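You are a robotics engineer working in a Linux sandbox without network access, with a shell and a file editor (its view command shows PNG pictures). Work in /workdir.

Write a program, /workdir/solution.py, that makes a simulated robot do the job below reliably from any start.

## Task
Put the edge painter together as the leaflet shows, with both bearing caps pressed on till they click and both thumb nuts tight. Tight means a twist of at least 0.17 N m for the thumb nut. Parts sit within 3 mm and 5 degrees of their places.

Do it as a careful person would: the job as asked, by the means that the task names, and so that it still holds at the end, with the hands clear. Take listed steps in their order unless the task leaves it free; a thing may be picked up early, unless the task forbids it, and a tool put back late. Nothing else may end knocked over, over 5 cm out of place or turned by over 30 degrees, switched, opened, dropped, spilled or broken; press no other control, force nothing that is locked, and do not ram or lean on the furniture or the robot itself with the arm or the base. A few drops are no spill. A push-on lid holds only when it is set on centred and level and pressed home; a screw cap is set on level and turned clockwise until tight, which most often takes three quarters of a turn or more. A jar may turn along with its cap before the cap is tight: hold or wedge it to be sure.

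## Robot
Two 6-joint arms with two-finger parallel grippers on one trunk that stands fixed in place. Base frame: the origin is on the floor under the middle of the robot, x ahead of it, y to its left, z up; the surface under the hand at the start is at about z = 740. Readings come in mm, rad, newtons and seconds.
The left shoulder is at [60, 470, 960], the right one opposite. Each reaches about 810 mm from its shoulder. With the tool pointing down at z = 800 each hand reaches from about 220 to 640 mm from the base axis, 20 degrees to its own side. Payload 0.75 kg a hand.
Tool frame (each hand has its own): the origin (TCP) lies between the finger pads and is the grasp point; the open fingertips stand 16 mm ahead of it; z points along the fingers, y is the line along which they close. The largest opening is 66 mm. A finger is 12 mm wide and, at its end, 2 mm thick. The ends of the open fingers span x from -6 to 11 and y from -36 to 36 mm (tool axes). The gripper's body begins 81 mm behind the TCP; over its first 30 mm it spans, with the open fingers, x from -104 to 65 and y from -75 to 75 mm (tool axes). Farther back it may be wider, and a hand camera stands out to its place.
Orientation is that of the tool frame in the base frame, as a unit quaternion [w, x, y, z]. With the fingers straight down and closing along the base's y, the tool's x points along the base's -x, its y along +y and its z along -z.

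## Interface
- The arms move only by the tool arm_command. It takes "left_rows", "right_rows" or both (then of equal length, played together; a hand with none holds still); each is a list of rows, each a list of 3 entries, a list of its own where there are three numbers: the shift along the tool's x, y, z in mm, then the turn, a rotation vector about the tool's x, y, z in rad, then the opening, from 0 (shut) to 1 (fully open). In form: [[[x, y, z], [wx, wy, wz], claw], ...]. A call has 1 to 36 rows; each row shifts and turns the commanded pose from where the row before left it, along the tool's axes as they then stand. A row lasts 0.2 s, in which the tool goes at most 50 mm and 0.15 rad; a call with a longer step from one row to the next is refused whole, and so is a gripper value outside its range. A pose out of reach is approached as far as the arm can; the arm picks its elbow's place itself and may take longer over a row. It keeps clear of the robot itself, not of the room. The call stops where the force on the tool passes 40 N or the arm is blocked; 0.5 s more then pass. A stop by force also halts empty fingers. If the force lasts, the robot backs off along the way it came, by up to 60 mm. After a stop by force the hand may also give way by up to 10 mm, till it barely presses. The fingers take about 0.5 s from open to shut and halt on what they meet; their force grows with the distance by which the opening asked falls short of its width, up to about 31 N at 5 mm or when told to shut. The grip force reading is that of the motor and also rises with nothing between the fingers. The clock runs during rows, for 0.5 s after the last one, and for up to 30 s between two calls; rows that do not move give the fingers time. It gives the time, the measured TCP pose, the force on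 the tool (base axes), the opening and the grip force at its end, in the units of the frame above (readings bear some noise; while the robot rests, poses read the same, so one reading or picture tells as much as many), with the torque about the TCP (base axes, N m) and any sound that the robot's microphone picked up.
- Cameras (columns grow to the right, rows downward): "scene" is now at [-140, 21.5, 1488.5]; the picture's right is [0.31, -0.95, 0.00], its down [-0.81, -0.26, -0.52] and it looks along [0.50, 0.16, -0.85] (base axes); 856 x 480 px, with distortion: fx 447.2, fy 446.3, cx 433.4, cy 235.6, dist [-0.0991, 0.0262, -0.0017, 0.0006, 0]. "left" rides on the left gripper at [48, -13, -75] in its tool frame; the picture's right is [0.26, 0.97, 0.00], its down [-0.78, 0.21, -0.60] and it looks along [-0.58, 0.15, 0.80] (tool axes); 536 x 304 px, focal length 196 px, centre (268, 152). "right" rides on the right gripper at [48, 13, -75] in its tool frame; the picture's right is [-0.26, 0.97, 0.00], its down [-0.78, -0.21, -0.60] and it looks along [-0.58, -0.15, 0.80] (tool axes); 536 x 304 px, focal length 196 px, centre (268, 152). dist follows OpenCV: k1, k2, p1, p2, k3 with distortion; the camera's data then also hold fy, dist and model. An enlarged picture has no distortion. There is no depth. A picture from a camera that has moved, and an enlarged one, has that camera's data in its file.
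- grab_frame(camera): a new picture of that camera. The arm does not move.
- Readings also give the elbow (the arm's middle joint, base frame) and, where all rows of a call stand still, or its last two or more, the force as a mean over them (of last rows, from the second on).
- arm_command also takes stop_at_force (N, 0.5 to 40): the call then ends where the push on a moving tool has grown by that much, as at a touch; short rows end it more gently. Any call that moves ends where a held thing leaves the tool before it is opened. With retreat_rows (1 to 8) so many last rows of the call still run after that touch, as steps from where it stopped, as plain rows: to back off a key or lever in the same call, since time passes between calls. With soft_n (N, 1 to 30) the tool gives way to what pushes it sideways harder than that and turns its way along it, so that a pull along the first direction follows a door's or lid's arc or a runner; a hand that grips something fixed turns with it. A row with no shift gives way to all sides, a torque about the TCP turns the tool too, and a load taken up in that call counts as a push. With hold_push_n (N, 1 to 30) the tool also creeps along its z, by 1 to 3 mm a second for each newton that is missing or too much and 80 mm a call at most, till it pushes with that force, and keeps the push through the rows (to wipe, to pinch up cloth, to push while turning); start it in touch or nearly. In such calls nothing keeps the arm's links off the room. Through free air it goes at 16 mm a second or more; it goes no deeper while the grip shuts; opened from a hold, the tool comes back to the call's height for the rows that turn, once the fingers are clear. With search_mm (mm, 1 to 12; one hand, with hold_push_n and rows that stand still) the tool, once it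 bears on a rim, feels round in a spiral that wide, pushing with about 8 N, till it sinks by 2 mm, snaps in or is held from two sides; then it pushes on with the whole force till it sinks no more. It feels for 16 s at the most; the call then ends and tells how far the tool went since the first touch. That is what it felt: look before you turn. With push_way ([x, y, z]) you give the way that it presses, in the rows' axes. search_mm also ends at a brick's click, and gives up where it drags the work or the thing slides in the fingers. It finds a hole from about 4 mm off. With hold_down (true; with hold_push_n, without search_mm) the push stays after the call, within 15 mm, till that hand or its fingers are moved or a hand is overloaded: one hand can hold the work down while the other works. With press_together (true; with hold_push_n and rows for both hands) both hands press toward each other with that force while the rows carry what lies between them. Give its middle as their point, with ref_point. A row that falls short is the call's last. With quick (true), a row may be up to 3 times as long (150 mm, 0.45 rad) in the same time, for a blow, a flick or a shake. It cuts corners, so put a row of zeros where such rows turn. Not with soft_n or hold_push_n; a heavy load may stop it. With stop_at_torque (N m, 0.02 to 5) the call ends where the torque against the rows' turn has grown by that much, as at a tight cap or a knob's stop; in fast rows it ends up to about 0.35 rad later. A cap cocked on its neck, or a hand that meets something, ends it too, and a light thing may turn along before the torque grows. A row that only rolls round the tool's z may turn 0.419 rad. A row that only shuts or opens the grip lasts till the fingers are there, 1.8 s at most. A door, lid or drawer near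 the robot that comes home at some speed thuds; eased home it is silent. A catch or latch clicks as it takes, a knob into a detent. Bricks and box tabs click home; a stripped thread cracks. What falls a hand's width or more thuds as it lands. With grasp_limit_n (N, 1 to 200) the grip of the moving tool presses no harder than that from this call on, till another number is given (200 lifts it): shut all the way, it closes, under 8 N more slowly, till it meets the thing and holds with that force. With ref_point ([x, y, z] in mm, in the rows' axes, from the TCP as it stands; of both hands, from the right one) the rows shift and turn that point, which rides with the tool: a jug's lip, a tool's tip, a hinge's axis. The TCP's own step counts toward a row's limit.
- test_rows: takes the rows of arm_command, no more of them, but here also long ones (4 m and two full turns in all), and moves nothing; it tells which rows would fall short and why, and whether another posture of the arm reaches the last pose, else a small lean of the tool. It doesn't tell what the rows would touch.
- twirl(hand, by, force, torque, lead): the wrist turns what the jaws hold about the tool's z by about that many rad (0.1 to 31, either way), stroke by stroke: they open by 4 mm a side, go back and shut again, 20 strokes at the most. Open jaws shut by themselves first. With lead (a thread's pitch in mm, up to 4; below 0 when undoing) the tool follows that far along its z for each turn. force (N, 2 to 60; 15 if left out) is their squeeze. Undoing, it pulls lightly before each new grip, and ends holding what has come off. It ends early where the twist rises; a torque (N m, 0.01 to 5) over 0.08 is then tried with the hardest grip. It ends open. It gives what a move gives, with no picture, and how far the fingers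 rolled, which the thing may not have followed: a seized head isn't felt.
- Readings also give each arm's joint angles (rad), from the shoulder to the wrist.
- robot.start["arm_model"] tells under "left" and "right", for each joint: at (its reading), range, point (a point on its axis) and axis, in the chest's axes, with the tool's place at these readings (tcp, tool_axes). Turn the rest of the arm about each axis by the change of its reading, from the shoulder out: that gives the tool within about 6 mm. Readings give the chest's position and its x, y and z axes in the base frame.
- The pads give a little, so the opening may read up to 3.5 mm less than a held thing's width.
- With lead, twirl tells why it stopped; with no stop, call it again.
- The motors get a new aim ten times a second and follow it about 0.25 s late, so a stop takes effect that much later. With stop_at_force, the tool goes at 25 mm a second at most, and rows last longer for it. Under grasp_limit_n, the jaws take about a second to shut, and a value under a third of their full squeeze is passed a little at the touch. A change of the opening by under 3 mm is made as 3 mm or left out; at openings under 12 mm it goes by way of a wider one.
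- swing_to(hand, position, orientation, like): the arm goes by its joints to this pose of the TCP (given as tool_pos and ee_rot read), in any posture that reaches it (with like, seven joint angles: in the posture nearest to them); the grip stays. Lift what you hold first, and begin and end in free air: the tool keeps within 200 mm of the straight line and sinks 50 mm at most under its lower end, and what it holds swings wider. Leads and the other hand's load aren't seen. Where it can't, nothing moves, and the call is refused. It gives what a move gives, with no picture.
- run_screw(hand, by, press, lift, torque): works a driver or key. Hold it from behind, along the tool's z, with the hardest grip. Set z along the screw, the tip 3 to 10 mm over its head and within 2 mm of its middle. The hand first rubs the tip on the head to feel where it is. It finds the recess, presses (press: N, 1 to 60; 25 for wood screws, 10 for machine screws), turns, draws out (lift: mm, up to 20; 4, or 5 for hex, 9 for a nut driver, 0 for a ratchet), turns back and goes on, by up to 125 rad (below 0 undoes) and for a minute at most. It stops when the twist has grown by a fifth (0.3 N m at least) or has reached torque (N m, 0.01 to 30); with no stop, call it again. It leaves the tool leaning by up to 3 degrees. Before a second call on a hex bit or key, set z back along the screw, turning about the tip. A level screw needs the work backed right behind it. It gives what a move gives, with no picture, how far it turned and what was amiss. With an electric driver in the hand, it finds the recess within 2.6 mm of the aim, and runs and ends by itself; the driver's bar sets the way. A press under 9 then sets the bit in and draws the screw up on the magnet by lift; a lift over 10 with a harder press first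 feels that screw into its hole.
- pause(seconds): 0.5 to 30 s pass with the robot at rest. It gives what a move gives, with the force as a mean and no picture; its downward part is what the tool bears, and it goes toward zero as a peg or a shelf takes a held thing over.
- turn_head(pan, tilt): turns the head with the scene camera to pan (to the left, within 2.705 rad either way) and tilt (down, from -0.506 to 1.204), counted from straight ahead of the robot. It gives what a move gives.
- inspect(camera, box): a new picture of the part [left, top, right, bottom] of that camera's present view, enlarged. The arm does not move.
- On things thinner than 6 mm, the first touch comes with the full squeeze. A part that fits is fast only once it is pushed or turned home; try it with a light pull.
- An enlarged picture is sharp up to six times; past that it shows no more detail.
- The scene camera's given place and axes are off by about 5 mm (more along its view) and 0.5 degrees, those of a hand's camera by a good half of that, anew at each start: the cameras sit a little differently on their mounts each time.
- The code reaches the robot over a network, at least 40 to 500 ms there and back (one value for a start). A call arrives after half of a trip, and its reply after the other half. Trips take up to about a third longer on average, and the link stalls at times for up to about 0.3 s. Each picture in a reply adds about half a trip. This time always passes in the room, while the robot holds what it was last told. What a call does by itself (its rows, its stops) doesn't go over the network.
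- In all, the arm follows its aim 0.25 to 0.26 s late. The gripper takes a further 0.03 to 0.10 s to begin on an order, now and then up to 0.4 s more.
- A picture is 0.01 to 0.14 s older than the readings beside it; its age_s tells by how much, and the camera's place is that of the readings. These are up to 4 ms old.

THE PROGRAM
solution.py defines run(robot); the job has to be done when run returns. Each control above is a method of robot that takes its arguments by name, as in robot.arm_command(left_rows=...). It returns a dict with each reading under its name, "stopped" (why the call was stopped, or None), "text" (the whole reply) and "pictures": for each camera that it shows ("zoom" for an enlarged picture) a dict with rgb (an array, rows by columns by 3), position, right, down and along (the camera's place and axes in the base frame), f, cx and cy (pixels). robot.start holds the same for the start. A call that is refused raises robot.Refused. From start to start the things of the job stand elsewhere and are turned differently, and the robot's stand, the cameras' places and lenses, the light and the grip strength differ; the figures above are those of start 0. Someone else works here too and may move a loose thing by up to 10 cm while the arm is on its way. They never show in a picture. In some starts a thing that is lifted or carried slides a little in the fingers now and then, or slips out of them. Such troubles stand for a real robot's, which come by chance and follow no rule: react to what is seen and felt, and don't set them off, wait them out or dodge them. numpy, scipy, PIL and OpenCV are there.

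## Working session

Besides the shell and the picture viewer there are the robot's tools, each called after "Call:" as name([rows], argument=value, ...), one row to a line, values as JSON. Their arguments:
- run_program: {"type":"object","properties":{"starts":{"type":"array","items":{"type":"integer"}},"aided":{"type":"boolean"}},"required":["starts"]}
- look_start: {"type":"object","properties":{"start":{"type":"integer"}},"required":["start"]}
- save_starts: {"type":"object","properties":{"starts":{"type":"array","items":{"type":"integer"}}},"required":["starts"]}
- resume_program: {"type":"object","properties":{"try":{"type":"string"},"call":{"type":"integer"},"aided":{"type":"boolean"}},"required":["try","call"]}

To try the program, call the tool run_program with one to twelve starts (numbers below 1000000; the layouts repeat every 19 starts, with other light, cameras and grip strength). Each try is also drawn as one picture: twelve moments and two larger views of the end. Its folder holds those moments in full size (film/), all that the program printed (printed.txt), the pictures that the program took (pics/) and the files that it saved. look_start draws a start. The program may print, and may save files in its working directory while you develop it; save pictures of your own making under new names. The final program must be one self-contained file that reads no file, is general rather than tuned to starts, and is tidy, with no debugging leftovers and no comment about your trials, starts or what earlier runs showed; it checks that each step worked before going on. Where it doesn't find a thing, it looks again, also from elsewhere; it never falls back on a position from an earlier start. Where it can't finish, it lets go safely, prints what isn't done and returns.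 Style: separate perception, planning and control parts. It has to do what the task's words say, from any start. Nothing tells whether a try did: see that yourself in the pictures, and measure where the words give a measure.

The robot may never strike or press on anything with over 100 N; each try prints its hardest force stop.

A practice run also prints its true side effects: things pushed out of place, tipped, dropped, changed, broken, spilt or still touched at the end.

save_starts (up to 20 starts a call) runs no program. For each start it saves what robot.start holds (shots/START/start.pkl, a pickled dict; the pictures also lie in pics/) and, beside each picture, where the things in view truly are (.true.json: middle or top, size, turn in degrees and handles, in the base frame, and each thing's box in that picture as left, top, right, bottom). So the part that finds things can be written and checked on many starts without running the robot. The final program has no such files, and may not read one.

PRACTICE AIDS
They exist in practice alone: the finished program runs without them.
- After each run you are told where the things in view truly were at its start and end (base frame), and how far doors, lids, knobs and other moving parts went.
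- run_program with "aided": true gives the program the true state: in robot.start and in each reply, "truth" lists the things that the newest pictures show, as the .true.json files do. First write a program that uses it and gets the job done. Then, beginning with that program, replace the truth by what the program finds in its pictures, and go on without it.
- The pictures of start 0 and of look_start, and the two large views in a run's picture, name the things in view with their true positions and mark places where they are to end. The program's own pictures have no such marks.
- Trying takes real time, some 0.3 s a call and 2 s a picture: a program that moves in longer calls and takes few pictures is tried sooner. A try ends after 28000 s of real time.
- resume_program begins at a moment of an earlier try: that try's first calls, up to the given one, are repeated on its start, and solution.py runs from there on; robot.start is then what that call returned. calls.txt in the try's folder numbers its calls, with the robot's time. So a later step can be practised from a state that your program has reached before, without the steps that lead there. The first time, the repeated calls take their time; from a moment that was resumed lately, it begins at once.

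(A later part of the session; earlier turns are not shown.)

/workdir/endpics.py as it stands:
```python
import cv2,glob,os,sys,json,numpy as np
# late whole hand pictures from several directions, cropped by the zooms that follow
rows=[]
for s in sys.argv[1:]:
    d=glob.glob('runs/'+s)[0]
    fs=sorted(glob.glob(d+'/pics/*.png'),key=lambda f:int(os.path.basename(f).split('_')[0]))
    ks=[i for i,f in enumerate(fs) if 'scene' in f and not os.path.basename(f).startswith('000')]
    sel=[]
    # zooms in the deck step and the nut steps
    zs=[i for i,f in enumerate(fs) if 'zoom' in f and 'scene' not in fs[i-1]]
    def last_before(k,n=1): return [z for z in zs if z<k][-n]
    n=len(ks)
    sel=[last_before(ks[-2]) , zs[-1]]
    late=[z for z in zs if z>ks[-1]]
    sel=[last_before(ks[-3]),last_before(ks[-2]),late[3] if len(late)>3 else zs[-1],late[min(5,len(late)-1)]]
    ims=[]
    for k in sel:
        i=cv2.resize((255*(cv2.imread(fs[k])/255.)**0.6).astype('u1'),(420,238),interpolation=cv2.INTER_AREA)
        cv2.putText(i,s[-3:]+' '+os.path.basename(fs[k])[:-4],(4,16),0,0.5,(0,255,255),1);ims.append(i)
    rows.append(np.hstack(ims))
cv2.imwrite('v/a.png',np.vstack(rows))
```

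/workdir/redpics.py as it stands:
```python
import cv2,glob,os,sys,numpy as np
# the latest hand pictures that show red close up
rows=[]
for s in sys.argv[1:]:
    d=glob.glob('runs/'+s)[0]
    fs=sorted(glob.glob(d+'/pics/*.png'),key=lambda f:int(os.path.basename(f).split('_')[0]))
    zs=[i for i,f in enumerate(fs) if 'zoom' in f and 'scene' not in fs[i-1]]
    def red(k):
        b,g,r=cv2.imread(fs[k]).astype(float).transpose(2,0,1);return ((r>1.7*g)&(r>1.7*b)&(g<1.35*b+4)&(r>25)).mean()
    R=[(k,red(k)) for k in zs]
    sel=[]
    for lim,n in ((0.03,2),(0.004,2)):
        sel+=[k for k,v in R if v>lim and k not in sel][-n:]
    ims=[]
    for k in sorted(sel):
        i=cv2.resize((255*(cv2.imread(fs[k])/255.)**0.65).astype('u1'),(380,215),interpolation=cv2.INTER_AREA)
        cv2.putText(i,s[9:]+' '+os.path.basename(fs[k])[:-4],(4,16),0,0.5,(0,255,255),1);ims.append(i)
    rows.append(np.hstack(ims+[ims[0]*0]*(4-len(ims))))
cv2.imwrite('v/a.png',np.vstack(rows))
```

View /workdir/v/a.png

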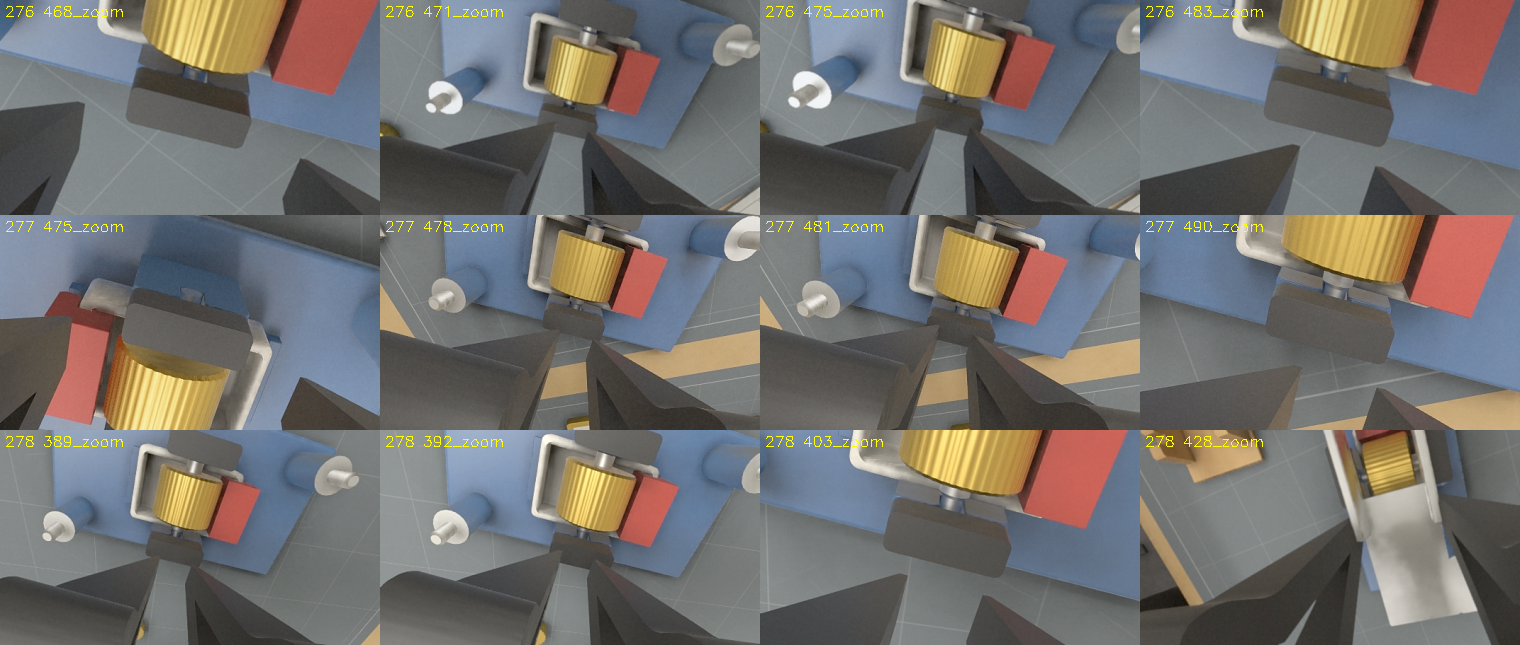

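```bash
cd /workdir; python3 endpics.py 070_start278 070_start281 070_start286; cp v/a.png v/b.png; python3 redpics.py 070_start281 070_start286
```

```text
(no output)
```

View /workdir/v/b.png

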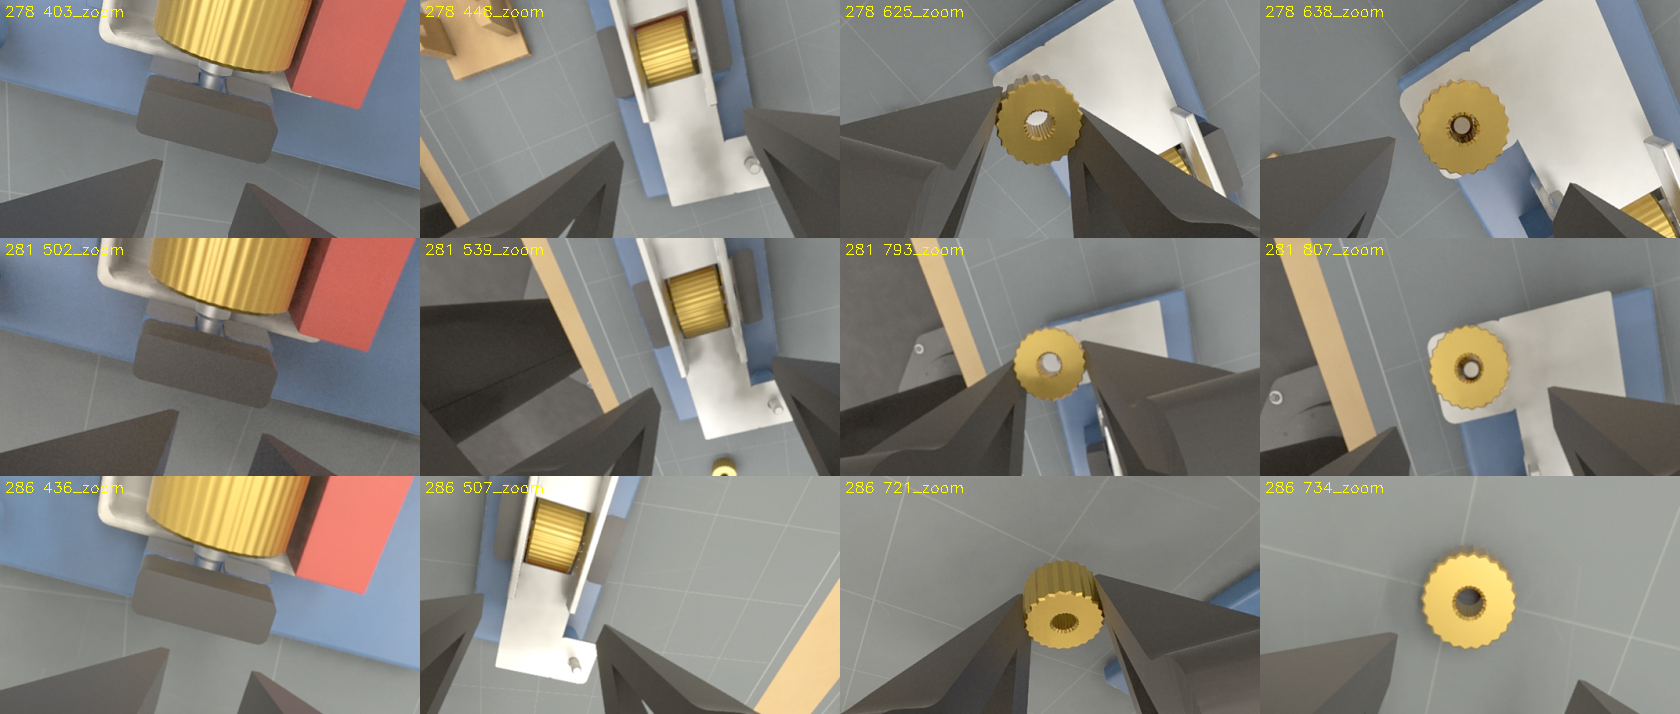

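View /workdir/v/a.png

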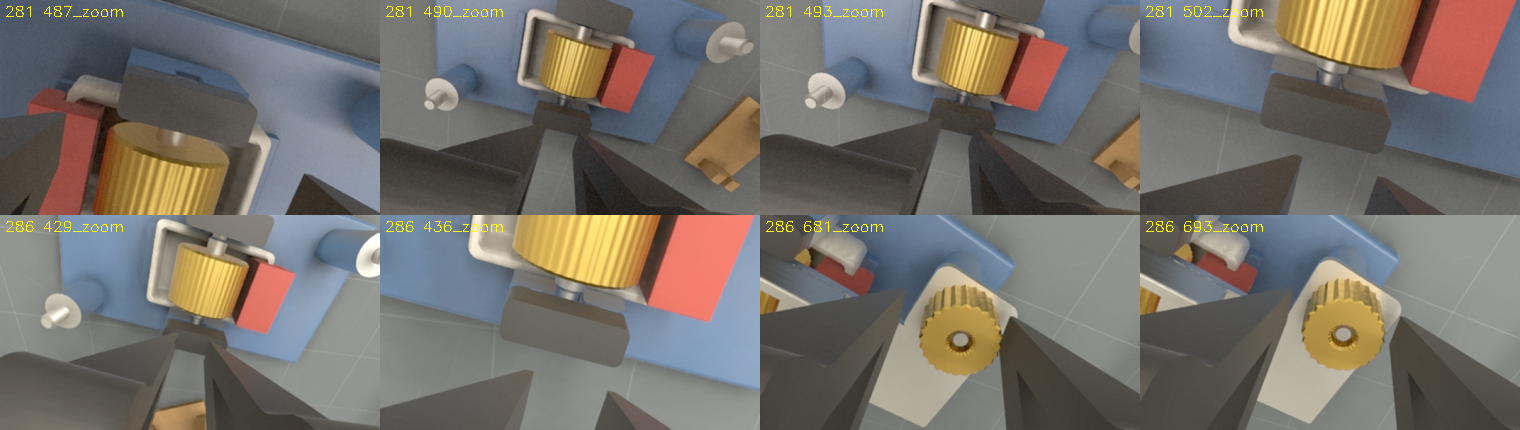

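Call:
run_program(starts=[287,288,289,290,291,292,293,20417,345678,702113,88001,910244])

```text
start 287: the program ran to its end; ended at 1198 s after 896 calls; force stops 0; side effects: none; picture: runs/071_start287/film.png
truly, at the start (base frame, mm): edge painter frame middle [452.0, 70.0, 772.0], turned -166.0 degrees; paint trough middle [615.0, 10.0, 751.0], turned 76.0 degrees; paint roller middle [481.0, 184.0, 764.0], turned -108.0 degrees; paint wiper middle [388.0, -25.0, 751.0], turned 41.0 degrees; guide deck middle [538.0, -220.0, 748.0], turned 74.0 degrees; bearing cap middle [648.0, 116.0, 745.0], turned -170.0 degrees; bearing cap middle [495.0, -51.0, 745.0], turned 68.0 degrees; thumb nut middle [428.0, -109.0, 747.0], turned -104.0 degrees; thumb nut middle [445.0, -182.0, 747.0], turned -18.0 degrees; case lid middle [490.0, -400.0, 767.0], turned 0.0 degrees; roller cradle middle [481.0, 183.0, 754.0], turned -108.0 degrees; knurled handle nut middle [365.0, 360.0, 748.0], turned -90.0 degrees; knurled handle nut middle [420.0, 360.0, 748.0], turned -90.0 degrees; oval turn lock middle [495.0, 345.0, 749.0], turned -90.0 degrees; rivet cap middle [365.0, 421.0, 745.0], turned -90.0 degrees; rivet cap middle [420.0, 421.0, 745.0], turned -90.0 degrees
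truly, at the end (base frame, mm): edge painter frame middle [410.0, 84.0, 772.0], turned -179.0 degrees; paint trough middle [410.0, 84.0, 763.0], turned 1.0 degrees; paint roller middle [410.0, 84.0, 779.0], turned -178.0 degrees; guide deck middle [410.0, 83.0, 798.0], turned 1.0 degrees; bearing cap middle [411.0, 60.0, 792.0], turned 1.0 degrees; bearing cap middle [410.0, 107.0, 792.0], turned 1.0 degrees; thumb nut middle [472.0, 113.0, 800.0], turned -129.0 degrees; thumb nut middle [349.0, 54.0, 800.0], turned -38.0 degrees; rivet cap middle [365.0, 473.0, 745.0], turned -90.0 degrees; rivet cap middle [365.0, 525.0, 745.0], turned -90.0 degrees; rivet cap middle [365.0, 421.0, 745.0], turned -90.0 degrees; rivet cap middle [420.0, 473.0, 745.0], turned -90.0 degrees; rivet cap middle [420.0, 525.0, 745.0], turned -90.0 degrees; rivet cap middle [420.0, 421.0, 745.0], turned -90.0 degrees; knurled handle nut middle [365.0, 360.0, 748.0], turned -90.0 degrees; case lid middle [490.0, -400.0, 767.0], turned 0.0 degrees
The edge painter is put together.

start 288: the program ran to its end; ended at 1065 s after 837 calls; force stops 0; side effects: none; picture: runs/071_start288/film.png
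truly, at the start (base frame, mm): edge painter frame middle [418.0, 94.0, 772.0], turned -165.0 degrees; paint trough middle [498.0, 235.0, 751.0], turned 116.0 degrees; paint roller middle [284.0, 235.0, 764.0], turned -89.0 degrees; paint wiper middle [269.0, -97.0, 751.0], turned -131.0 degrees; guide deck middle [432.0, -176.0, 748.0], turned 70.0 degrees; bearing cap middle [287.0, 91.0, 745.0], turned 80.0 degrees; bearing cap middle [342.0, -210.0, 745.0], turned 84.0 degrees; thumb nut middle [456.0, -53.0, 747.0], turned -125.0 degrees; thumb nut middle [323.0, -73.0, 747.0], turned -2.0 degrees; case lid middle [390.0, -350.0, 767.0], turned 0.0 degrees; roller cradle middle [284.0, 235.0, 754.0], turned -89.0 degrees; edge painter leaflet middle [682.0, 53.0, 873.0], turned -100.0 degrees; oval turn lock middle [395.0, 395.0, 749.0], turned -90.0 degrees; knurled handle nut middle [320.0, 410.0, 748.0], turned -90.0 degrees; knurled handle nut middle [265.0, 410.0, 748.0], turned -90.0 degrees; name card frame middle [480.0, 400.0, 744.0], turned -90.0 degrees
truly, at the end (base frame, mm): edge painter frame middle [423.0, 91.0, 772.0], turned -164.0 degrees; paint trough middle [423.0, 90.0, 763.0], turned 14.0 degrees; paint roller middle [423.0, 90.0, 779.0], turned -164.0 degrees; paint wiper middle [397.0, 84.0, 775.0], turned -166.0 degrees; guide deck middle [424.0, 90.0, 798.0], turned 16.0 degrees; bearing cap middle [430.0, 68.0, 792.0], turned -164.0 degrees; bearing cap middle [417.0, 113.0, 792.0], turned -165.0 degrees; thumb nut middle [371.0, 47.0, 800.0], turned -144.0 degrees; thumb nut middle [476.0, 134.0, 800.0], turned 24.0 degrees; rivet cap middle [320.0, 471.0, 745.0], turned -90.0 degrees; rivet cap middle [320.0, 523.0, 745.0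], turned -90.0 degrees; knurled handle nut middle [320.0, 410.0, 748.0], turned -90.0 degrees; strap keeper middle [385.0, 475.0, 744.0], turned -90.0 degrees; rivet cap middle [265.0, 471.0, 745.0], turned -90.0 degrees; rivet cap middle [265.0, 523.0, 745.0], turned -90.0 degrees; knurled handle nut middle [265.0, 410.0, 748.0], turned -90.0 degrees
Trouble: the thumb nut slipped out of the fingers
The edge painter is put together.

start 289: the program ran to its end; ended at 1283 s after 808 calls; force stops 0; side effects: none; picture: runs/071_start289/film.png
truly, at the start (base frame, mm): edge painter frame middle [360.0, -153.0, 772.0], turned 175.0 degrees; paint trough middle [458.0, -35.0, 751.0], turned -133.0 degrees; paint roller middle [294.0, 78.0, 764.0], turned -66.0 degrees; paint wiper middle [335.0, -252.0, 751.0], turned -17.0 degrees; guide deck middle [514.0, -294.0, 748.0], turned 85.0 degrees; bearing cap middle [224.0, -65.0, 745.0], turned -116.0 degrees; bearing cap middle [411.0, 59.0, 745.0], turned 17.0 degrees; thumb nut middle [526.0, -165.0, 747.0], turned 116.0 degrees; thumb nut middle [485.0, 61.0, 747.0], turned 37.0 degrees; roller cradle middle [294.0, 77.0, 754.0], turned -66.0 degrees; oval turn lock middle [395.0, 245.0, 749.0], turned -90.0 degrees; knurled handle nut middle [320.0, 260.0, 748.0], turned -90.0 degrees; knurled handle nut middle [265.0, 260.0, 748.0], turned -90.0 degrees; name card frame middle [480.0, 250.0, 744.0], turned -90.0 degrees; rivet cap middle [320.0, 321.0, 745.0], turned -90.0 degrees; strap keeper middle [385.0, 325.0, 744.0], turned -90.0 degrees
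truly, at the end (base frame, mm): edge painter frame middle [359.0, -153.0, 772.0], turned 174.0 degrees; paint trough middle [359.0, -154.0, 763.0], turned -5.0 degrees; paint roller middle [359.0, -154.0, 779.0], turned -6.0 degrees; guide deck middle [359.0, -154.0, 798.0], turned 174.0 degrees; bearing cap middle [361.0, -130.0, 792.0], turned -6.0 degrees; bearing cap middle [356.0, -177.0, 793.0], turned 174.0 degrees; thumb nut middle [423.0, -132.0, 800.0], turned -152.0 degrees; thumb nut middle [294.0, -175.0, 800.0], turned 151.0 degrees; case lid middle [390.0, -500.0, 767.0], turned 0.0 degrees; rivet cap middle [320.0, 425.0, 745.0], turned -90.0 degrees; rivet cap middle [265.0, 425.0, 745.0], turned -90.0 degrees; strap keeper middle [385.0, 405.0, 744.0], turned -90.0 degrees; rivet cap middle [320.0, 373.0, 745.0], turned -90.0 degrees; rivet cap middle [265.0, 373.0, 745.0], turned -90.0 degrees; rolled handle middle [250.0, 620.0, 765.0], turned -90.0 degrees; rivet cap middle [320.0, 321.0, 745.0], turned -90.0 degrees
The edge painter is put together.

start 290: the program ran to its end; ended at 1107 s after 868 calls; force stops 0; side effects: none; picture: runs/071_start290/film.png
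truly, at the start (base frame, mm): edge painter frame middle [420.0, 11.0, 772.0], turned -170.0 degrees; paint trough middle [315.0, 189.0, 751.0], turned -17.0 degrees; paint roller middle [445.0, 188.0, 764.0], turned -104.0 degrees; paint wiper middle [540.0, 154.0, 751.0], turned 135.0 degrees; guide deck middle [394.0, -147.0, 748.0], turned -152.0 degrees; bearing cap middle [247.0, 142.0, 745.0], turned -113.0 degrees; bearing cap middle [548.0, -71.0, 745.0], turned -169.0 degrees; thumb nut middle [374.0, 95.0, 747.0], turned -84.0 degrees; thumb nut middle [259.0, 58.0, 747.0], turned 8.0 degrees; roller cradle middle [444.0, 187.0, 754.0], turned -104.0 degrees; oval turn lock middle [395.0, 345.0, 749.0], turned -90.0 degrees; knurled handle nut middle [320.0, 360.0, 748.0], turned -90.0 degrees; name card frame middle [480.0, 350.0, 744.0], turned -90.0 degrees; knurled handle nut middle [265.0, 360.0, 748.0], turned -90.0 degrees; strap keeper middle [385.0, 425.0, 744.0], turned -90.0 degrees; edge painter leaflet middle [677.0, 85.0, 873.0], turned -90.0 degrees
truly, at the end (base frame, mm): edge painter frame middle [349.0, 7.0, 772.0], turned -151.0 degrees; paint trough middle [349.0, 7.0, 763.0], turned -151.0 degrees; paint roller middle [349.0, 8.0, 779.0], turned -151.0 degrees; paint wiper middle [372.0, 20.0, 775.0], turned 29.0 degrees; guide deck middle [350.0, 8.0, 798.0], turned 29.0 degrees; bearing cap middle [338.0, 28.0, 792.0], turned -151.0 degrees; bearing cap middle [361.0, -13.0, 792.0], turned -151.0 degrees; thumb nut middle [309.0, -47.0, 800.0], turned -34.0 degrees; thumb nut middle [390.0, 62.0, 800.0], turned 43.0 degrees; case lid middle [390.0, -400.0, 767.0], turned 0.0 degrees; rivet cap middle [320.0, 473.0, 745.0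], turned -90.0 degrees; rivet cap middle [320.0, 525.0, 745.0], turned -90.0 degrees; rivet cap middle [320.0, 421.0, 745.0], turned -90.0 degrees; strap keeper middle [385.0, 505.0, 744.0], turned -90.0 degrees; rivet cap middle [265.0, 473.0, 745.0], turned -90.0 degrees; strap keeper middle [385.0, 425.0, 744.0], turned -90.0 degrees
Trouble: the deck slipped out of the fingers
The edge painter is put together.

start 291: the program ran to its end; ended at 1403 s after 894 calls; force stops 0; side effects: none; picture: runs/071_start291/film.png
truly, at the start (base frame, mm): edge painter frame middle [433.0, 16.0, 772.0], turned 91.0 degrees; paint trough middle [544.0, 237.0, 751.0], turned -132.0 degrees; paint roller middle [407.0, 181.0, 764.0], turned -98.0 degrees; paint wiper middle [514.0, 166.0, 751.0], turned 123.0 degrees; guide deck middle [360.0, -209.0, 748.0], turned 105.0 degrees; bearing cap middle [261.0, -119.0, 745.0], turned -143.0 degrees; bearing cap middle [546.0, -6.0, 745.0], turned -11.0 degrees; thumb nut middle [478.0, -128.0, 747.0], turned 90.0 degrees; thumb nut middle [226.0, -43.0, 747.0], turned 121.0 degrees; roller cradle middle [407.0, 181.0, 754.0], turned -98.0 degrees; knurled handle nut middle [320.0, 360.0, 748.0], turned -90.0 degrees; oval turn lock middle [395.0, 345.0, 749.0], turned -90.0 degrees; knurled handle nut middle [265.0, 360.0, 748.0], turned -90.0 degrees; name card frame middle [480.0, 350.0, 744.0], turned -90.0 degrees; rivet cap middle [320.0, 421.0, 745.0], turned -90.0 degrees; rivet cap middle [265.0, 421.0, 745.0], turned -90.0 degrees
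truly, at the end (base frame, mm): edge painter frame middle [342.0, 7.0, 772.0], turned 86.0 degrees; paint trough middle [342.0, 8.0, 763.0], turned -94.0 degrees; paint roller middle [342.0, 7.0, 779.0], turned -94.0 degrees; paint wiper middle [343.0, 34.0, 775.0], turned 86.0 degrees; guide deck middle [342.0, 7.0, 798.0], turned 86.0 degrees; bearing cap middle [319.0, 9.0, 792.0], turned -94.0 degrees; bearing cap middle [366.0, 6.0, 792.0], turned -94.0 degrees; thumb nut middle [366.0, -56.0, 800.0], turned 92.0 degrees; thumb nut middle [318.0, 71.0, 800.0], turned 149.0 degrees; rivet cap middle [320.0, 473.0, 745.0], turned -90.0 degrees; case lid middle [390.0, -400.0, 767.0], turned 0.0 degrees; rivet cap middle [320.0, 421.0, 745.0], turned -90.0 degrees; strap keeper middle [385.0, 425.0, 744.0], turned -90.0 degrees; strap keeper middle [385.0, 505.0, 744.0], turned -90.0 degrees; rivet cap middle [320.0, 525.0, 745.0], turned -90.0 degrees; rivet cap middle [265.0, 473.0, 745.0], turned -90.0 degrees
Trouble: the bearing cap slipped out of the fingers
Trouble: the bearing cap is not where it was
Trouble: the bearing cap slipped out of the fingers
The edge painter is put together.

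start 292: the program ran to its end; ended at 1094 s after 795 calls; force stops 0; side effects: none; picture: runs/071_start292/film.png
truly, at the start (base frame, mm): edge painter frame middle [379.0, 19.0, 772.0], turned 56.0 degrees; paint trough middle [407.0, 226.0, 751.0], turned 134.0 degrees; paint roller middle [295.0, 156.0, 764.0], turned -85.0 degrees; paint wiper middle [489.0, 166.0, 751.0], turned -18.0 degrees; guide deck middle [440.0, -233.0, 748.0], turned 102.0 degrees; bearing cap middle [527.0, -47.0, 745.0], turned 76.0 degrees; bearing cap middle [490.0, -95.0, 745.0], turned -155.0 degrees; thumb nut middle [355.0, -293.0, 747.0], turned 134.0 degrees; thumb nut middle [289.0, -124.0, 747.0], turned -167.0 degrees; roller cradle middle [295.0, 155.0, 754.0], turned -85.0 degrees; case lid middle [390.0, -400.0, 767.0], turned 0.0 degrees; knurled handle nut middle [265.0, 360.0, 748.0], turned -90.0 degrees; knurled handle nut middle [320.0, 360.0, 748.0], turned -90.0 degrees; oval turn lock middle [395.0, 345.0, 749.0], turned -90.0 degrees
truly, at the end (base frame, mm): edge painter frame middle [333.0, 16.0, 772.0], turned 56.0 degrees; paint trough middle [334.0, 16.0, 763.0], turned 55.0 degrees; paint roller middle [333.0, 17.0, 779.0], turned 56.0 degrees; paint wiper middle [348.0, 38.0, 775.0], turned -125.0 degrees; guide deck middle [334.0, 16.0, 798.0], turned 56.0 degrees; bearing cap middle [353.0, 3.0, 792.0], turned 56.0 degrees; bearing cap middle [314.0, 29.0, 792.0], turned 56.0 degrees; thumb nut middle [322.0, -51.0, 800.0], turned 129.0 degrees; thumb nut middle [345.0, 83.0, 800.0], turned -110.0 degrees; case lid middle [390.0, -400.0, 767.0], turned 0.0 degrees; rivet cap middle [320.0, 473.0, 745.0], turned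 -90.0 degrees; rivet cap middle [320.0, 421.0, 745.0], turned -90.0 degrees; rivet cap middle [320.0, 525.0, 745.0], turned -90.0 degrees; strap keeper middle [385.0, 505.0, 744.0], turned -90.0 degrees; strap keeper middle [385.0, 425.0, 744.0], turned -90.0 degrees; rivet cap middle [265.0, 473.0, 745.0], turned -90.0 degrees
The edge painter is put together.

start 293: the program ran to its end; ended at 1234 s after 928 calls; force stops 0; side effects: none; picture: runs/071_start293/film.png
truly, at the start (base frame, mm): edge painter frame middle [405.0, 63.0, 772.0], turned -91.0 degrees; paint trough middle [509.0, -13.0, 751.0], turned -63.0 degrees; paint roller middle [288.0, 198.0, 764.0], turned -83.0 degrees; paint wiper middle [294.0, 82.0, 751.0], turned -66.0 degrees; guide deck middle [454.0, -170.0, 748.0], turned -60.0 degrees; bearing cap middle [390.0, 252.0, 745.0], turned -116.0 degrees; bearing cap middle [499.0, 230.0, 745.0], turned -40.0 degrees; thumb nut middle [232.0, 31.0, 747.0], turned 163.0 degrees; thumb nut middle [236.0, -206.0, 747.0], turned 51.0 degrees; roller cradle middle [288.0, 197.0, 754.0], turned -83.0 degrees; oval turn lock middle [395.0, 395.0, 749.0], turned -90.0 degrees; knurled handle nut middle [320.0, 410.0, 748.0], turned -90.0 degrees; name card frame middle [480.0, 400.0, 744.0], turned -90.0 degrees; knurled handle nut middle [265.0, 410.0, 748.0], turned -90.0 degrees; case lid middle [390.0, -350.0, 767.0], turned 0.0 degrees; strap keeper middle [385.0, 475.0, 744.0], turned -90.0 degrees
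truly, at the end (base frame, mm): edge painter frame middle [373.0, 108.0, 772.0], turned -99.0 degrees; paint trough middle [373.0, 108.0, 763.0], turned 81.0 degrees; paint roller middle [372.0, 109.0, 779.0], turned -99.0 degrees; paint wiper middle [377.0, 134.0, 775.0], turned -99.0 degrees; guide deck middle [372.0, 109.0, 798.0], turned -99.0 degrees; bearing cap middle [349.0, 112.0, 793.0], turned 82.0 degrees; bearing cap middle [396.0, 105.0, 793.0], turned 81.0 degrees; thumb nut middle [355.0, 174.0, 800.0], turned 177.0 degrees; thumb nut middle [391.0, 43.0, 800.0], turned 61.0 degrees; rivet cap middle [320.0, 471.0, 745.0], turned -90.0 degrees; knurled handle nut middle [320.0, 410.0, 748.0], turned -90.0 degrees; rivet cap middle [320.0, 523.0, 745.0], turned -90.0 degrees; strap keeper middle [385.0, 475.0, 744.0], turned -90.0 degrees; rivet cap middle [265.0, 471.0, 745.0], turned -90.0 degrees; long divider middle [336.0, -590.0, 762.0], turned -90.0 degrees; knurled handle nut middle [265.0, 410.0, 748.0], turned -90.0 degrees
The edge painter is put together.

start 20417: the program ran to its end; ended at 1388 s after 925 calls; force stops 0; side effects: none; picture: runs/071_start20417/film.png
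truly, at the start (base frame, mm): edge painter frame middle [549.0, 158.0, 772.0], turned -81.0 degrees; paint trough middle [573.0, 302.0, 751.0], turned 65.0 degrees; paint roller middle [432.0, 162.0, 764.0], turned -96.0 degrees; paint wiper middle [559.0, 25.0, 751.0], turned 176.0 degrees; guide deck middle [401.0, -48.0, 748.0], turned 4.0 degrees; bearing cap middle [415.0, 84.0, 745.0], turned -115.0 degrees; bearing cap middle [334.0, 251.0, 745.0], turned -141.0 degrees; thumb nut middle [493.0, -177.0, 747.0], turned -160.0 degrees; thumb nut middle [333.0, -130.0, 747.0], turned 44.0 degrees; oval turn lock middle [445.0, 395.0, 749.0], turned -90.0 degrees; name card frame middle [530.0, 400.0, 744.0], turned -90.0 degrees; knurled handle nut middle [370.0, 410.0, 748.0], turned -90.0 degrees; strap keeper middle [435.0, 475.0, 744.0], turned -90.0 degrees; ring tab middle [547.0, 490.0, 758.0], turned 0.0 degrees; rivet cap middle [370.0, 471.0, 745.0], turned -90.0 degrees; knurled handle nut middle [315.0, 410.0, 748.0], turned -90.0 degrees
truly, at the end (base frame, mm): edge painter frame middle [487.0, 252.0, 772.0], turned -27.0 degrees; paint trough middle [487.0, 253.0, 763.0], turned 153.0 degrees; paint roller middle [487.0, 253.0, 779.0], turned -26.0 degrees; guide deck middle [487.0, 253.0, 798.0], turned 153.0 degrees; bearing cap middle [476.0, 231.0, 792.0], turned 153.0 degrees; bearing cap middle [498.0, 273.0, 792.0], turned 153.0 degrees; thumb nut middle [555.0, 249.0, 800.0], turned -48.0 degrees; thumb nut middle [419.0, 255.0, 800.0], turned 128.0 degrees; rivet cap middle [315.0, 471.0, 745.0], turned -90.0 degrees; rivet cap middle [315.0, 523.0, 745.0], turned -90.0 degrees; rivet cap middle [370.0, 471.0, 745.0], turned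 -90.0 degrees; knurled handle nut middle [315.0, 410.0, 748.0], turned -90.0 degrees; rivet cap middle [370.0, 523.0, 745.0], turned -90.0 degrees; knurled handle nut middle [370.0, 410.0, 748.0], turned -90.0 degrees; short divider middle [322.0, -590.0, 762.0], turned -90.0 degrees; short divider middle [354.0, -590.0, 762.0], turned -90.0 degrees
The edge painter is put together.

start 345678: the program ran to its end; ended at 1166 s after 844 calls; force stops 0; side effects: none; picture: runs/071_start345678/film.png
truly, at the start (base frame, mm): edge painter frame middle [549.0, 158.0, 772.0], turned -81.0 degrees; paint trough middle [573.0, 302.0, 751.0], turned 65.0 degrees; paint roller middle [432.0, 162.0, 764.0], turned -96.0 degrees; paint wiper middle [559.0, 25.0, 751.0], turned 176.0 degrees; guide deck middle [401.0, -48.0, 748.0], turned 4.0 degrees; bearing cap middle [415.0, 84.0, 745.0], turned -115.0 degrees; bearing cap middle [334.0, 251.0, 745.0], turned -141.0 degrees; thumb nut middle [493.0, -177.0, 747.0], turned -160.0 degrees; thumb nut middle [333.0, -130.0, 747.0], turned 44.0 degrees; roller cradle middle [432.0, 162.0, 754.0], turned -96.0 degrees; knurled handle nut middle [370.0, 410.0, 748.0], turned -90.0 degrees; knurled handle nut middle [315.0, 410.0, 748.0], turned -90.0 degrees; oval turn lock middle [445.0, 395.0, 749.0], turned -90.0 degrees; rivet cap middle [370.0, 471.0, 745.0], turned -90.0 degrees; rivet cap middle [315.0, 471.0, 745.0], turned -90.0 degrees; name card frame middle [530.0, 400.0, 744.0], turned -90.0 degrees
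truly, at the end (base frame, mm): edge painter frame middle [510.0, 231.0, 772.0], turned -22.0 degrees; paint trough middle [510.0, 232.0, 763.0], turned 158.0 degrees; paint roller middle [510.0, 231.0, 779.0], turned -22.0 degrees; guide deck middle [510.0, 231.0, 798.0], turned -22.0 degrees; bearing cap middle [501.0, 210.0, 792.0], turned 158.0 degrees; bearing cap middle [519.0, 253.0, 793.0], turned 158.0 degrees; thumb nut middle [578.0, 234.0, 800.0], turned -66.0 degrees; thumb nut middle [442.0, 229.0, 800.0], turned -141.0 degrees; rivet cap middle [315.0, 471.0, 745.0], turned -90.0 degrees; rivet cap middle [370.0, 471.0, 745.0], turned -90.0 degrees; knurled handle nut middle [315.0, 410.0, 748.0], turned -90.0 degrees; knurled handle nut middle [370.0, 410.0, 748.0], turned -90.0 degrees; rivet cap middle [315.0, 523.0, 745.0], turned -90.0 degrees; short divider middle [322.0, -590.0, 762.0], turned -90.0 degrees; rivet cap middle [370.0, 523.0, 745.0], turned -90.0 degrees; short divider middle [354.0, -590.0, 762.0], turned -90.0 degrees
The edge painter is put together.

start 702113: the program ran to its end; ended at 1060 s after 830 calls; force stops 0; side effects: none; picture: runs/071_start702113/film.png
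truly, at the start (base frame, mm): edge painter frame middle [433.0, 16.0, 772.0], turned 91.0 degrees; paint trough middle [544.0, 237.0, 751.0], turned -132.0 degrees; paint roller middle [407.0, 181.0, 764.0], turned -98.0 degrees; paint wiper middle [514.0, 166.0, 751.0], turned 123.0 degrees; guide deck middle [360.0, -209.0, 748.0], turned 105.0 degrees; bearing cap middle [261.0, -119.0, 745.0], turned -143.0 degrees; bearing cap middle [546.0, -6.0, 745.0], turned -11.0 degrees; thumb nut middle [478.0, -128.0, 747.0], turned 90.0 degrees; thumb nut middle [226.0, -43.0, 747.0], turned 121.0 degrees; roller cradle middle [407.0, 181.0, 754.0], turned -98.0 degrees; oval turn lock middle [395.0, 345.0, 749.0], turned -90.0 degrees; knurled handle nut middle [320.0, 360.0, 748.0], turned -90.0 degrees; knurled handle nut middle [265.0, 360.0, 748.0], turned -90.0 degrees; case lid middle [390.0, -400.0, 767.0], turned 0.0 degrees; name card frame middle [480.0, 350.0, 744.0], turned -90.0 degrees; edge painter leaflet middle [700.0, -82.0, 873.0], turned -97.0 degrees
truly, at the end (base frame, mm): edge painter frame middle [333.0, 30.0, 772.0], turned 97.0 degrees; paint trough middle [333.0, 30.0, 763.0], turned -83.0 degrees; paint roller middle [333.0, 30.0, 779.0], turned -83.0 degrees; paint wiper middle [331.0, 57.0, 775.0], turned 97.0 degrees; guide deck middle [333.0, 30.0, 798.0], turned 97.0 degrees; bearing cap middle [310.0, 27.0, 793.0], turned 97.0 degrees; bearing cap middle [357.0, 33.0, 792.0], turned -82.0 degrees; thumb nut middle [369.0, -28.0, 800.0], turned 101.0 degrees; thumb nut middle [298.0, 88.0, 800.0], turned 166.0 degrees; case lid middle [390.0, -400.0, 767.0], turned 0.0 degrees; rivet cap middle [320.0, 473.0, 745.0], turned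 -90.0 degrees; rivet cap middle [320.0, 525.0, 745.0], turned -90.0 degrees; rivet cap middle [320.0, 421.0, 745.0], turned -90.0 degrees; rivet cap middle [265.0, 473.0, 745.0], turned -90.0 degrees; strap keeper middle [385.0, 505.0, 744.0], turned -90.0 degrees; rivet cap middle [265.0, 525.0, 745.0], turned -90.0 degrees
Trouble: the bearing cap slipped out of the fingers
Trouble: the deck slipped out of the fingers
The edge painter is put together.

start 88001: the program ran to its end; ended at 1164 s after 806 calls; force stops 0; side effects: none; picture: runs/071_start88001/film.png
truly, at the start (base frame, mm): edge painter frame middle [399.0, 100.0, 772.0], turned -96.0 degrees; paint trough middle [512.0, 227.0, 751.0], turned 41.0 degrees; paint roller middle [282.0, 171.0, 764.0], turned -95.0 degrees; paint wiper middle [535.0, 336.0, 751.0], turned 10.0 degrees; guide deck middle [450.0, -184.0, 748.0], turned 158.0 degrees; bearing cap middle [485.0, 7.0, 745.0], turned 76.0 degrees; bearing cap middle [379.0, -13.0, 745.0], turned 14.0 degrees; thumb nut middle [295.0, -127.0, 747.0], turned 117.0 degrees; thumb nut middle [523.0, 74.0, 747.0], turned -128.0 degrees; roller cradle middle [282.0, 171.0, 754.0], turned -95.0 degrees; case lid middle [390.0, -350.0, 767.0], turned 0.0 degrees; knurled handle nut middle [320.0, 410.0, 748.0], turned -90.0 degrees; knurled handle nut middle [265.0, 410.0, 748.0], turned -90.0 degrees; oval turn lock middle [395.0, 395.0, 749.0], turned -90.0 degrees; name card frame middle [480.0, 400.0, 744.0], turned -90.0 degrees; rivet cap middle [320.0, 471.0, 745.0], turned -90.0 degrees
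truly, at the end (base frame, mm): edge painter frame middle [391.0, 101.0, 772.0], turned -95.0 degrees; paint trough middle [390.0, 102.0, 763.0], turned 85.0 degrees; paint roller middle [390.0, 102.0, 779.0], turned -95.0 degrees; paint wiper middle [393.0, 128.0, 775.0], turned 85.0 degrees; guide deck middle [390.0, 101.0, 798.0], turned -95.0 degrees; bearing cap middle [367.0, 103.0, 792.0], turned 85.0 degrees; bearing cap middle [414.0, 99.0, 792.0], turned 85.0 degrees; thumb nut middle [414.0, 37.0, 800.0], turned 168.0 degrees; thumb nut middle [368.0, 166.0, 800.0], turned -14.0 degrees; rivet cap middle [320.0, 471.0, 745.0], turned -90.0 degrees; knurled handle nut middle [320.0, 410.0, 748.0], turned -90.0 degrees; rivet cap middle [320.0, 523.0, 745.0], turned -90.0 degrees; rivet cap middle [265.0, 471.0, 745.0], turned -90.0 degrees; strap keeper middle [385.0, 475.0, 744.0], turned -90.0 degrees; knurled handle nut middle [265.0, 410.0, 748.0], turned -90.0 degrees; long divider middle [336.0, -590.0, 762.0], turned -90.0 degrees
Trouble: the trough slipped out of the fingers
Trouble: the trough is not where it was
Trouble: the deck slipped out of the fingers
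The edge painter is put together.

start 910244: the program ran to its end; ended at 1687 s after 1023 calls; force stops 0; side effects: none; picture: runs/071_start910244/film.png
truly, at the start (base frame, mm): edge painter frame middle [550.0, 158.0, 772.0], turned -81.0 degrees; paint trough middle [573.0, 302.0, 751.0], turned 65.0 degrees; paint roller middle [432.0, 162.0, 764.0], turned -96.0 degrees; paint wiper middle [559.0, 25.0, 751.0], turned 176.0 degrees; guide deck middle [401.0, -48.0, 748.0], turned 4.0 degrees; bearing cap middle [415.0, 84.0, 745.0], turned -115.0 degrees; bearing cap middle [334.0, 251.0, 745.0], turned -141.0 degrees; thumb nut middle [493.0, -177.0, 747.0], turned -160.0 degrees; thumb nut middle [333.0, -130.0, 747.0], turned 44.0 degrees; roller cradle middle [432.0, 162.0, 754.0], turned -96.0 degrees; case lid middle [440.0, -350.0, 767.0], turned 0.0 degrees; knurled handle nut middle [315.0, 410.0, 748.0], turned -90.0 degrees; knurled handle nut middle [370.0, 410.0, 748.0], turned -90.0 degrees; edge painter leaflet middle [724.0, -6.0, 873.0], turned -88.0 degrees; oval turn lock middle [445.0, 395.0, 749.0], turned -90.0 degrees; rivet cap middle [315.0, 471.0, 745.0], turned -90.0 degrees
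truly, at the end (base frame, mm): edge painter frame middle [510.0, 239.0, 772.0], turned -22.0 degrees; paint trough middle [510.0, 239.0, 763.0], turned 158.0 degrees; paint roller middle [510.0, 239.0, 779.0], turned 158.0 degrees; guide deck middle [509.0, 239.0, 798.0], turned -22.0 degrees; bearing cap middle [501.0, 217.0, 792.0], turned 159.0 degrees; bearing cap middle [519.0, 261.0, 792.0], turned 158.0 degrees; thumb nut middle [578.0, 242.0, 800.0], turned -8.0 degrees; thumb nut middle [442.0, 236.0, 800.0], turned 157.0 degrees; rivet cap middle [315.0, 471.0, 745.0], turned -90.0 degrees; rivet cap middle [370.0, 471.0, 745.0], turned -90.0 degrees; knurled handle nut middle [315.0, 410.0, 748.0], turned -90.0 degrees; knurled handle nut middle [370.0, 410.0, 748.0], turned -90.0 degrees; rivet cap middle [315.0, 523.0, 745.0], turned -90.0 degrees; short divider middle [322.0, -590.0, 762.0], turned -90.0 degrees; short divider middle [354.0, -590.0, 762.0], turned -90.0 degrees; rivet cap middle [370.0, 523.0, 745.0], turned -90.0 degrees
Trouble: the wiper does not go into its place
The edge painter is put together.
```

```bash
cd /workdir; cmp solution.py old/final_070.py && echo same; sed -n 1,30p solution.py; grep -n "#" solution.py | cut -c1-170; grep -nE "truth|open\(|pickle|imwrite|imread|note\(|TODO|debug" solution.py | grep -v "_note(" 
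```

```text
same
"""Assembles the edge painter with two soft arms that are guided by their hand cameras.

Lengths are in mm and angles in rad; a pose is a 4 x 4 matrix. The file has five parts: geometry,
models of the things, perception, planning and control; the job itself comes last.
"""
import contextlib
import itertools

import cv2
import numpy as np
from scipy.spatial import ConvexHull
from scipy.spatial.transform import Rotation


# ======================================================================== geometry

DEG = np.pi / 180
EX, EY, EZ = np.eye(3)


def rot(vector):
    """Rotation matrix of a rotation vector."""
    return cv2.Rodrigues(np.asarray(vector, float))[0]


def rotvec(matrix):
    return Rotation.from_matrix(matrix[:3, :3]).as_rotvec()


def pose(position=(0, 0, 0), rotation=None):
15:# ======================================================================== geometry
161:# ======================================================================== models
545:ENTRY = {TROUGH: 33.5, WIPER: 10.0, ROLLER: 10.0, CAP: 6.5, DECK: 15.0, NUT: 12.0}  # height over the seat at which it meets the frame
547:REST_HEIGHT = {CAP: 1.5, NUT: THREAD_LENGTH}  # height over the seat at which it rests till it is fastened
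550:# ======================================================================== perception: fitting models to pictures
779:# ======================================================================== perception: what is where
827:    NEAR_EDGE = -220.0  # where the table ends, from the mat's middle
829:    LEAFLET_LINES = (170, 182, 194, 206, 218)  # how far behind the mat's middle the leaflets may stand, the wariest guess first
952:    LEDGES = (12, 15, 53)  # heights of the frame's foot, the trough's floor and the deck, on which a dropped thing may lie
1351:# ======================================================================== planning
1396:    STRETCH_PRICES = {CAP: 2.0, NUT: 5.0}  # for the parts that need an upright hand
1616:# ======================================================================== control: one arm
1881:# ======================================================================== control: skills
1885:    SEATED = 2.6  # the height over its seat above which a part has not gone in
1889:    NUT_CAUGHT, NUT_DOWN = 4.6, 2.4  # heights over its seat below which a nut has caught the thread, and is on the deck
1890:    SNUG, TIGHT, FIRM = 0.12, 0.18, 0.24  # N m
2036:        radii = (1.9,) if thing.kind is WIPER else (1.9, 3.0, 4.0)  # wider circles of the wiper would drag the trough along
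2210:# ======================================================================== the job
```

```bash
cd /workdir; python3 redpics.py 071_start287 071_start289 071_start20417 071_start345678 071_start910244; cat runs/070_start*/printed.txt runs/071_start*/printed.txt | sort | uniq -c | sort -rn; for d in runs/070_start* runs/071_start*; do cmp -s $d/solution.py solution.py || echo differs $d; done; grep -l slipped runs/070_start*/printed.txt runs/071_start*/printed.txt | wc -l
```

```text
     24 The edge painter is put together.
      5 Trouble: the thumb nut slipped out of the fingers
      5 Trouble: the bearing cap slipped out of the fingers
      3 Trouble: the deck slipped out of the fingers
      2 Trouble: the trough slipped out of the fingers
      1 Trouble: the wiper is not where it was
      1 Trouble: the wiper does not go into its place
      1 Trouble: the trough is not where it was
      1 Trouble: the thumb nut is not where it was
      1 Trouble: the roller slipped out of the fingers
      1 Trouble: the bearing cap is not where it was
8
```

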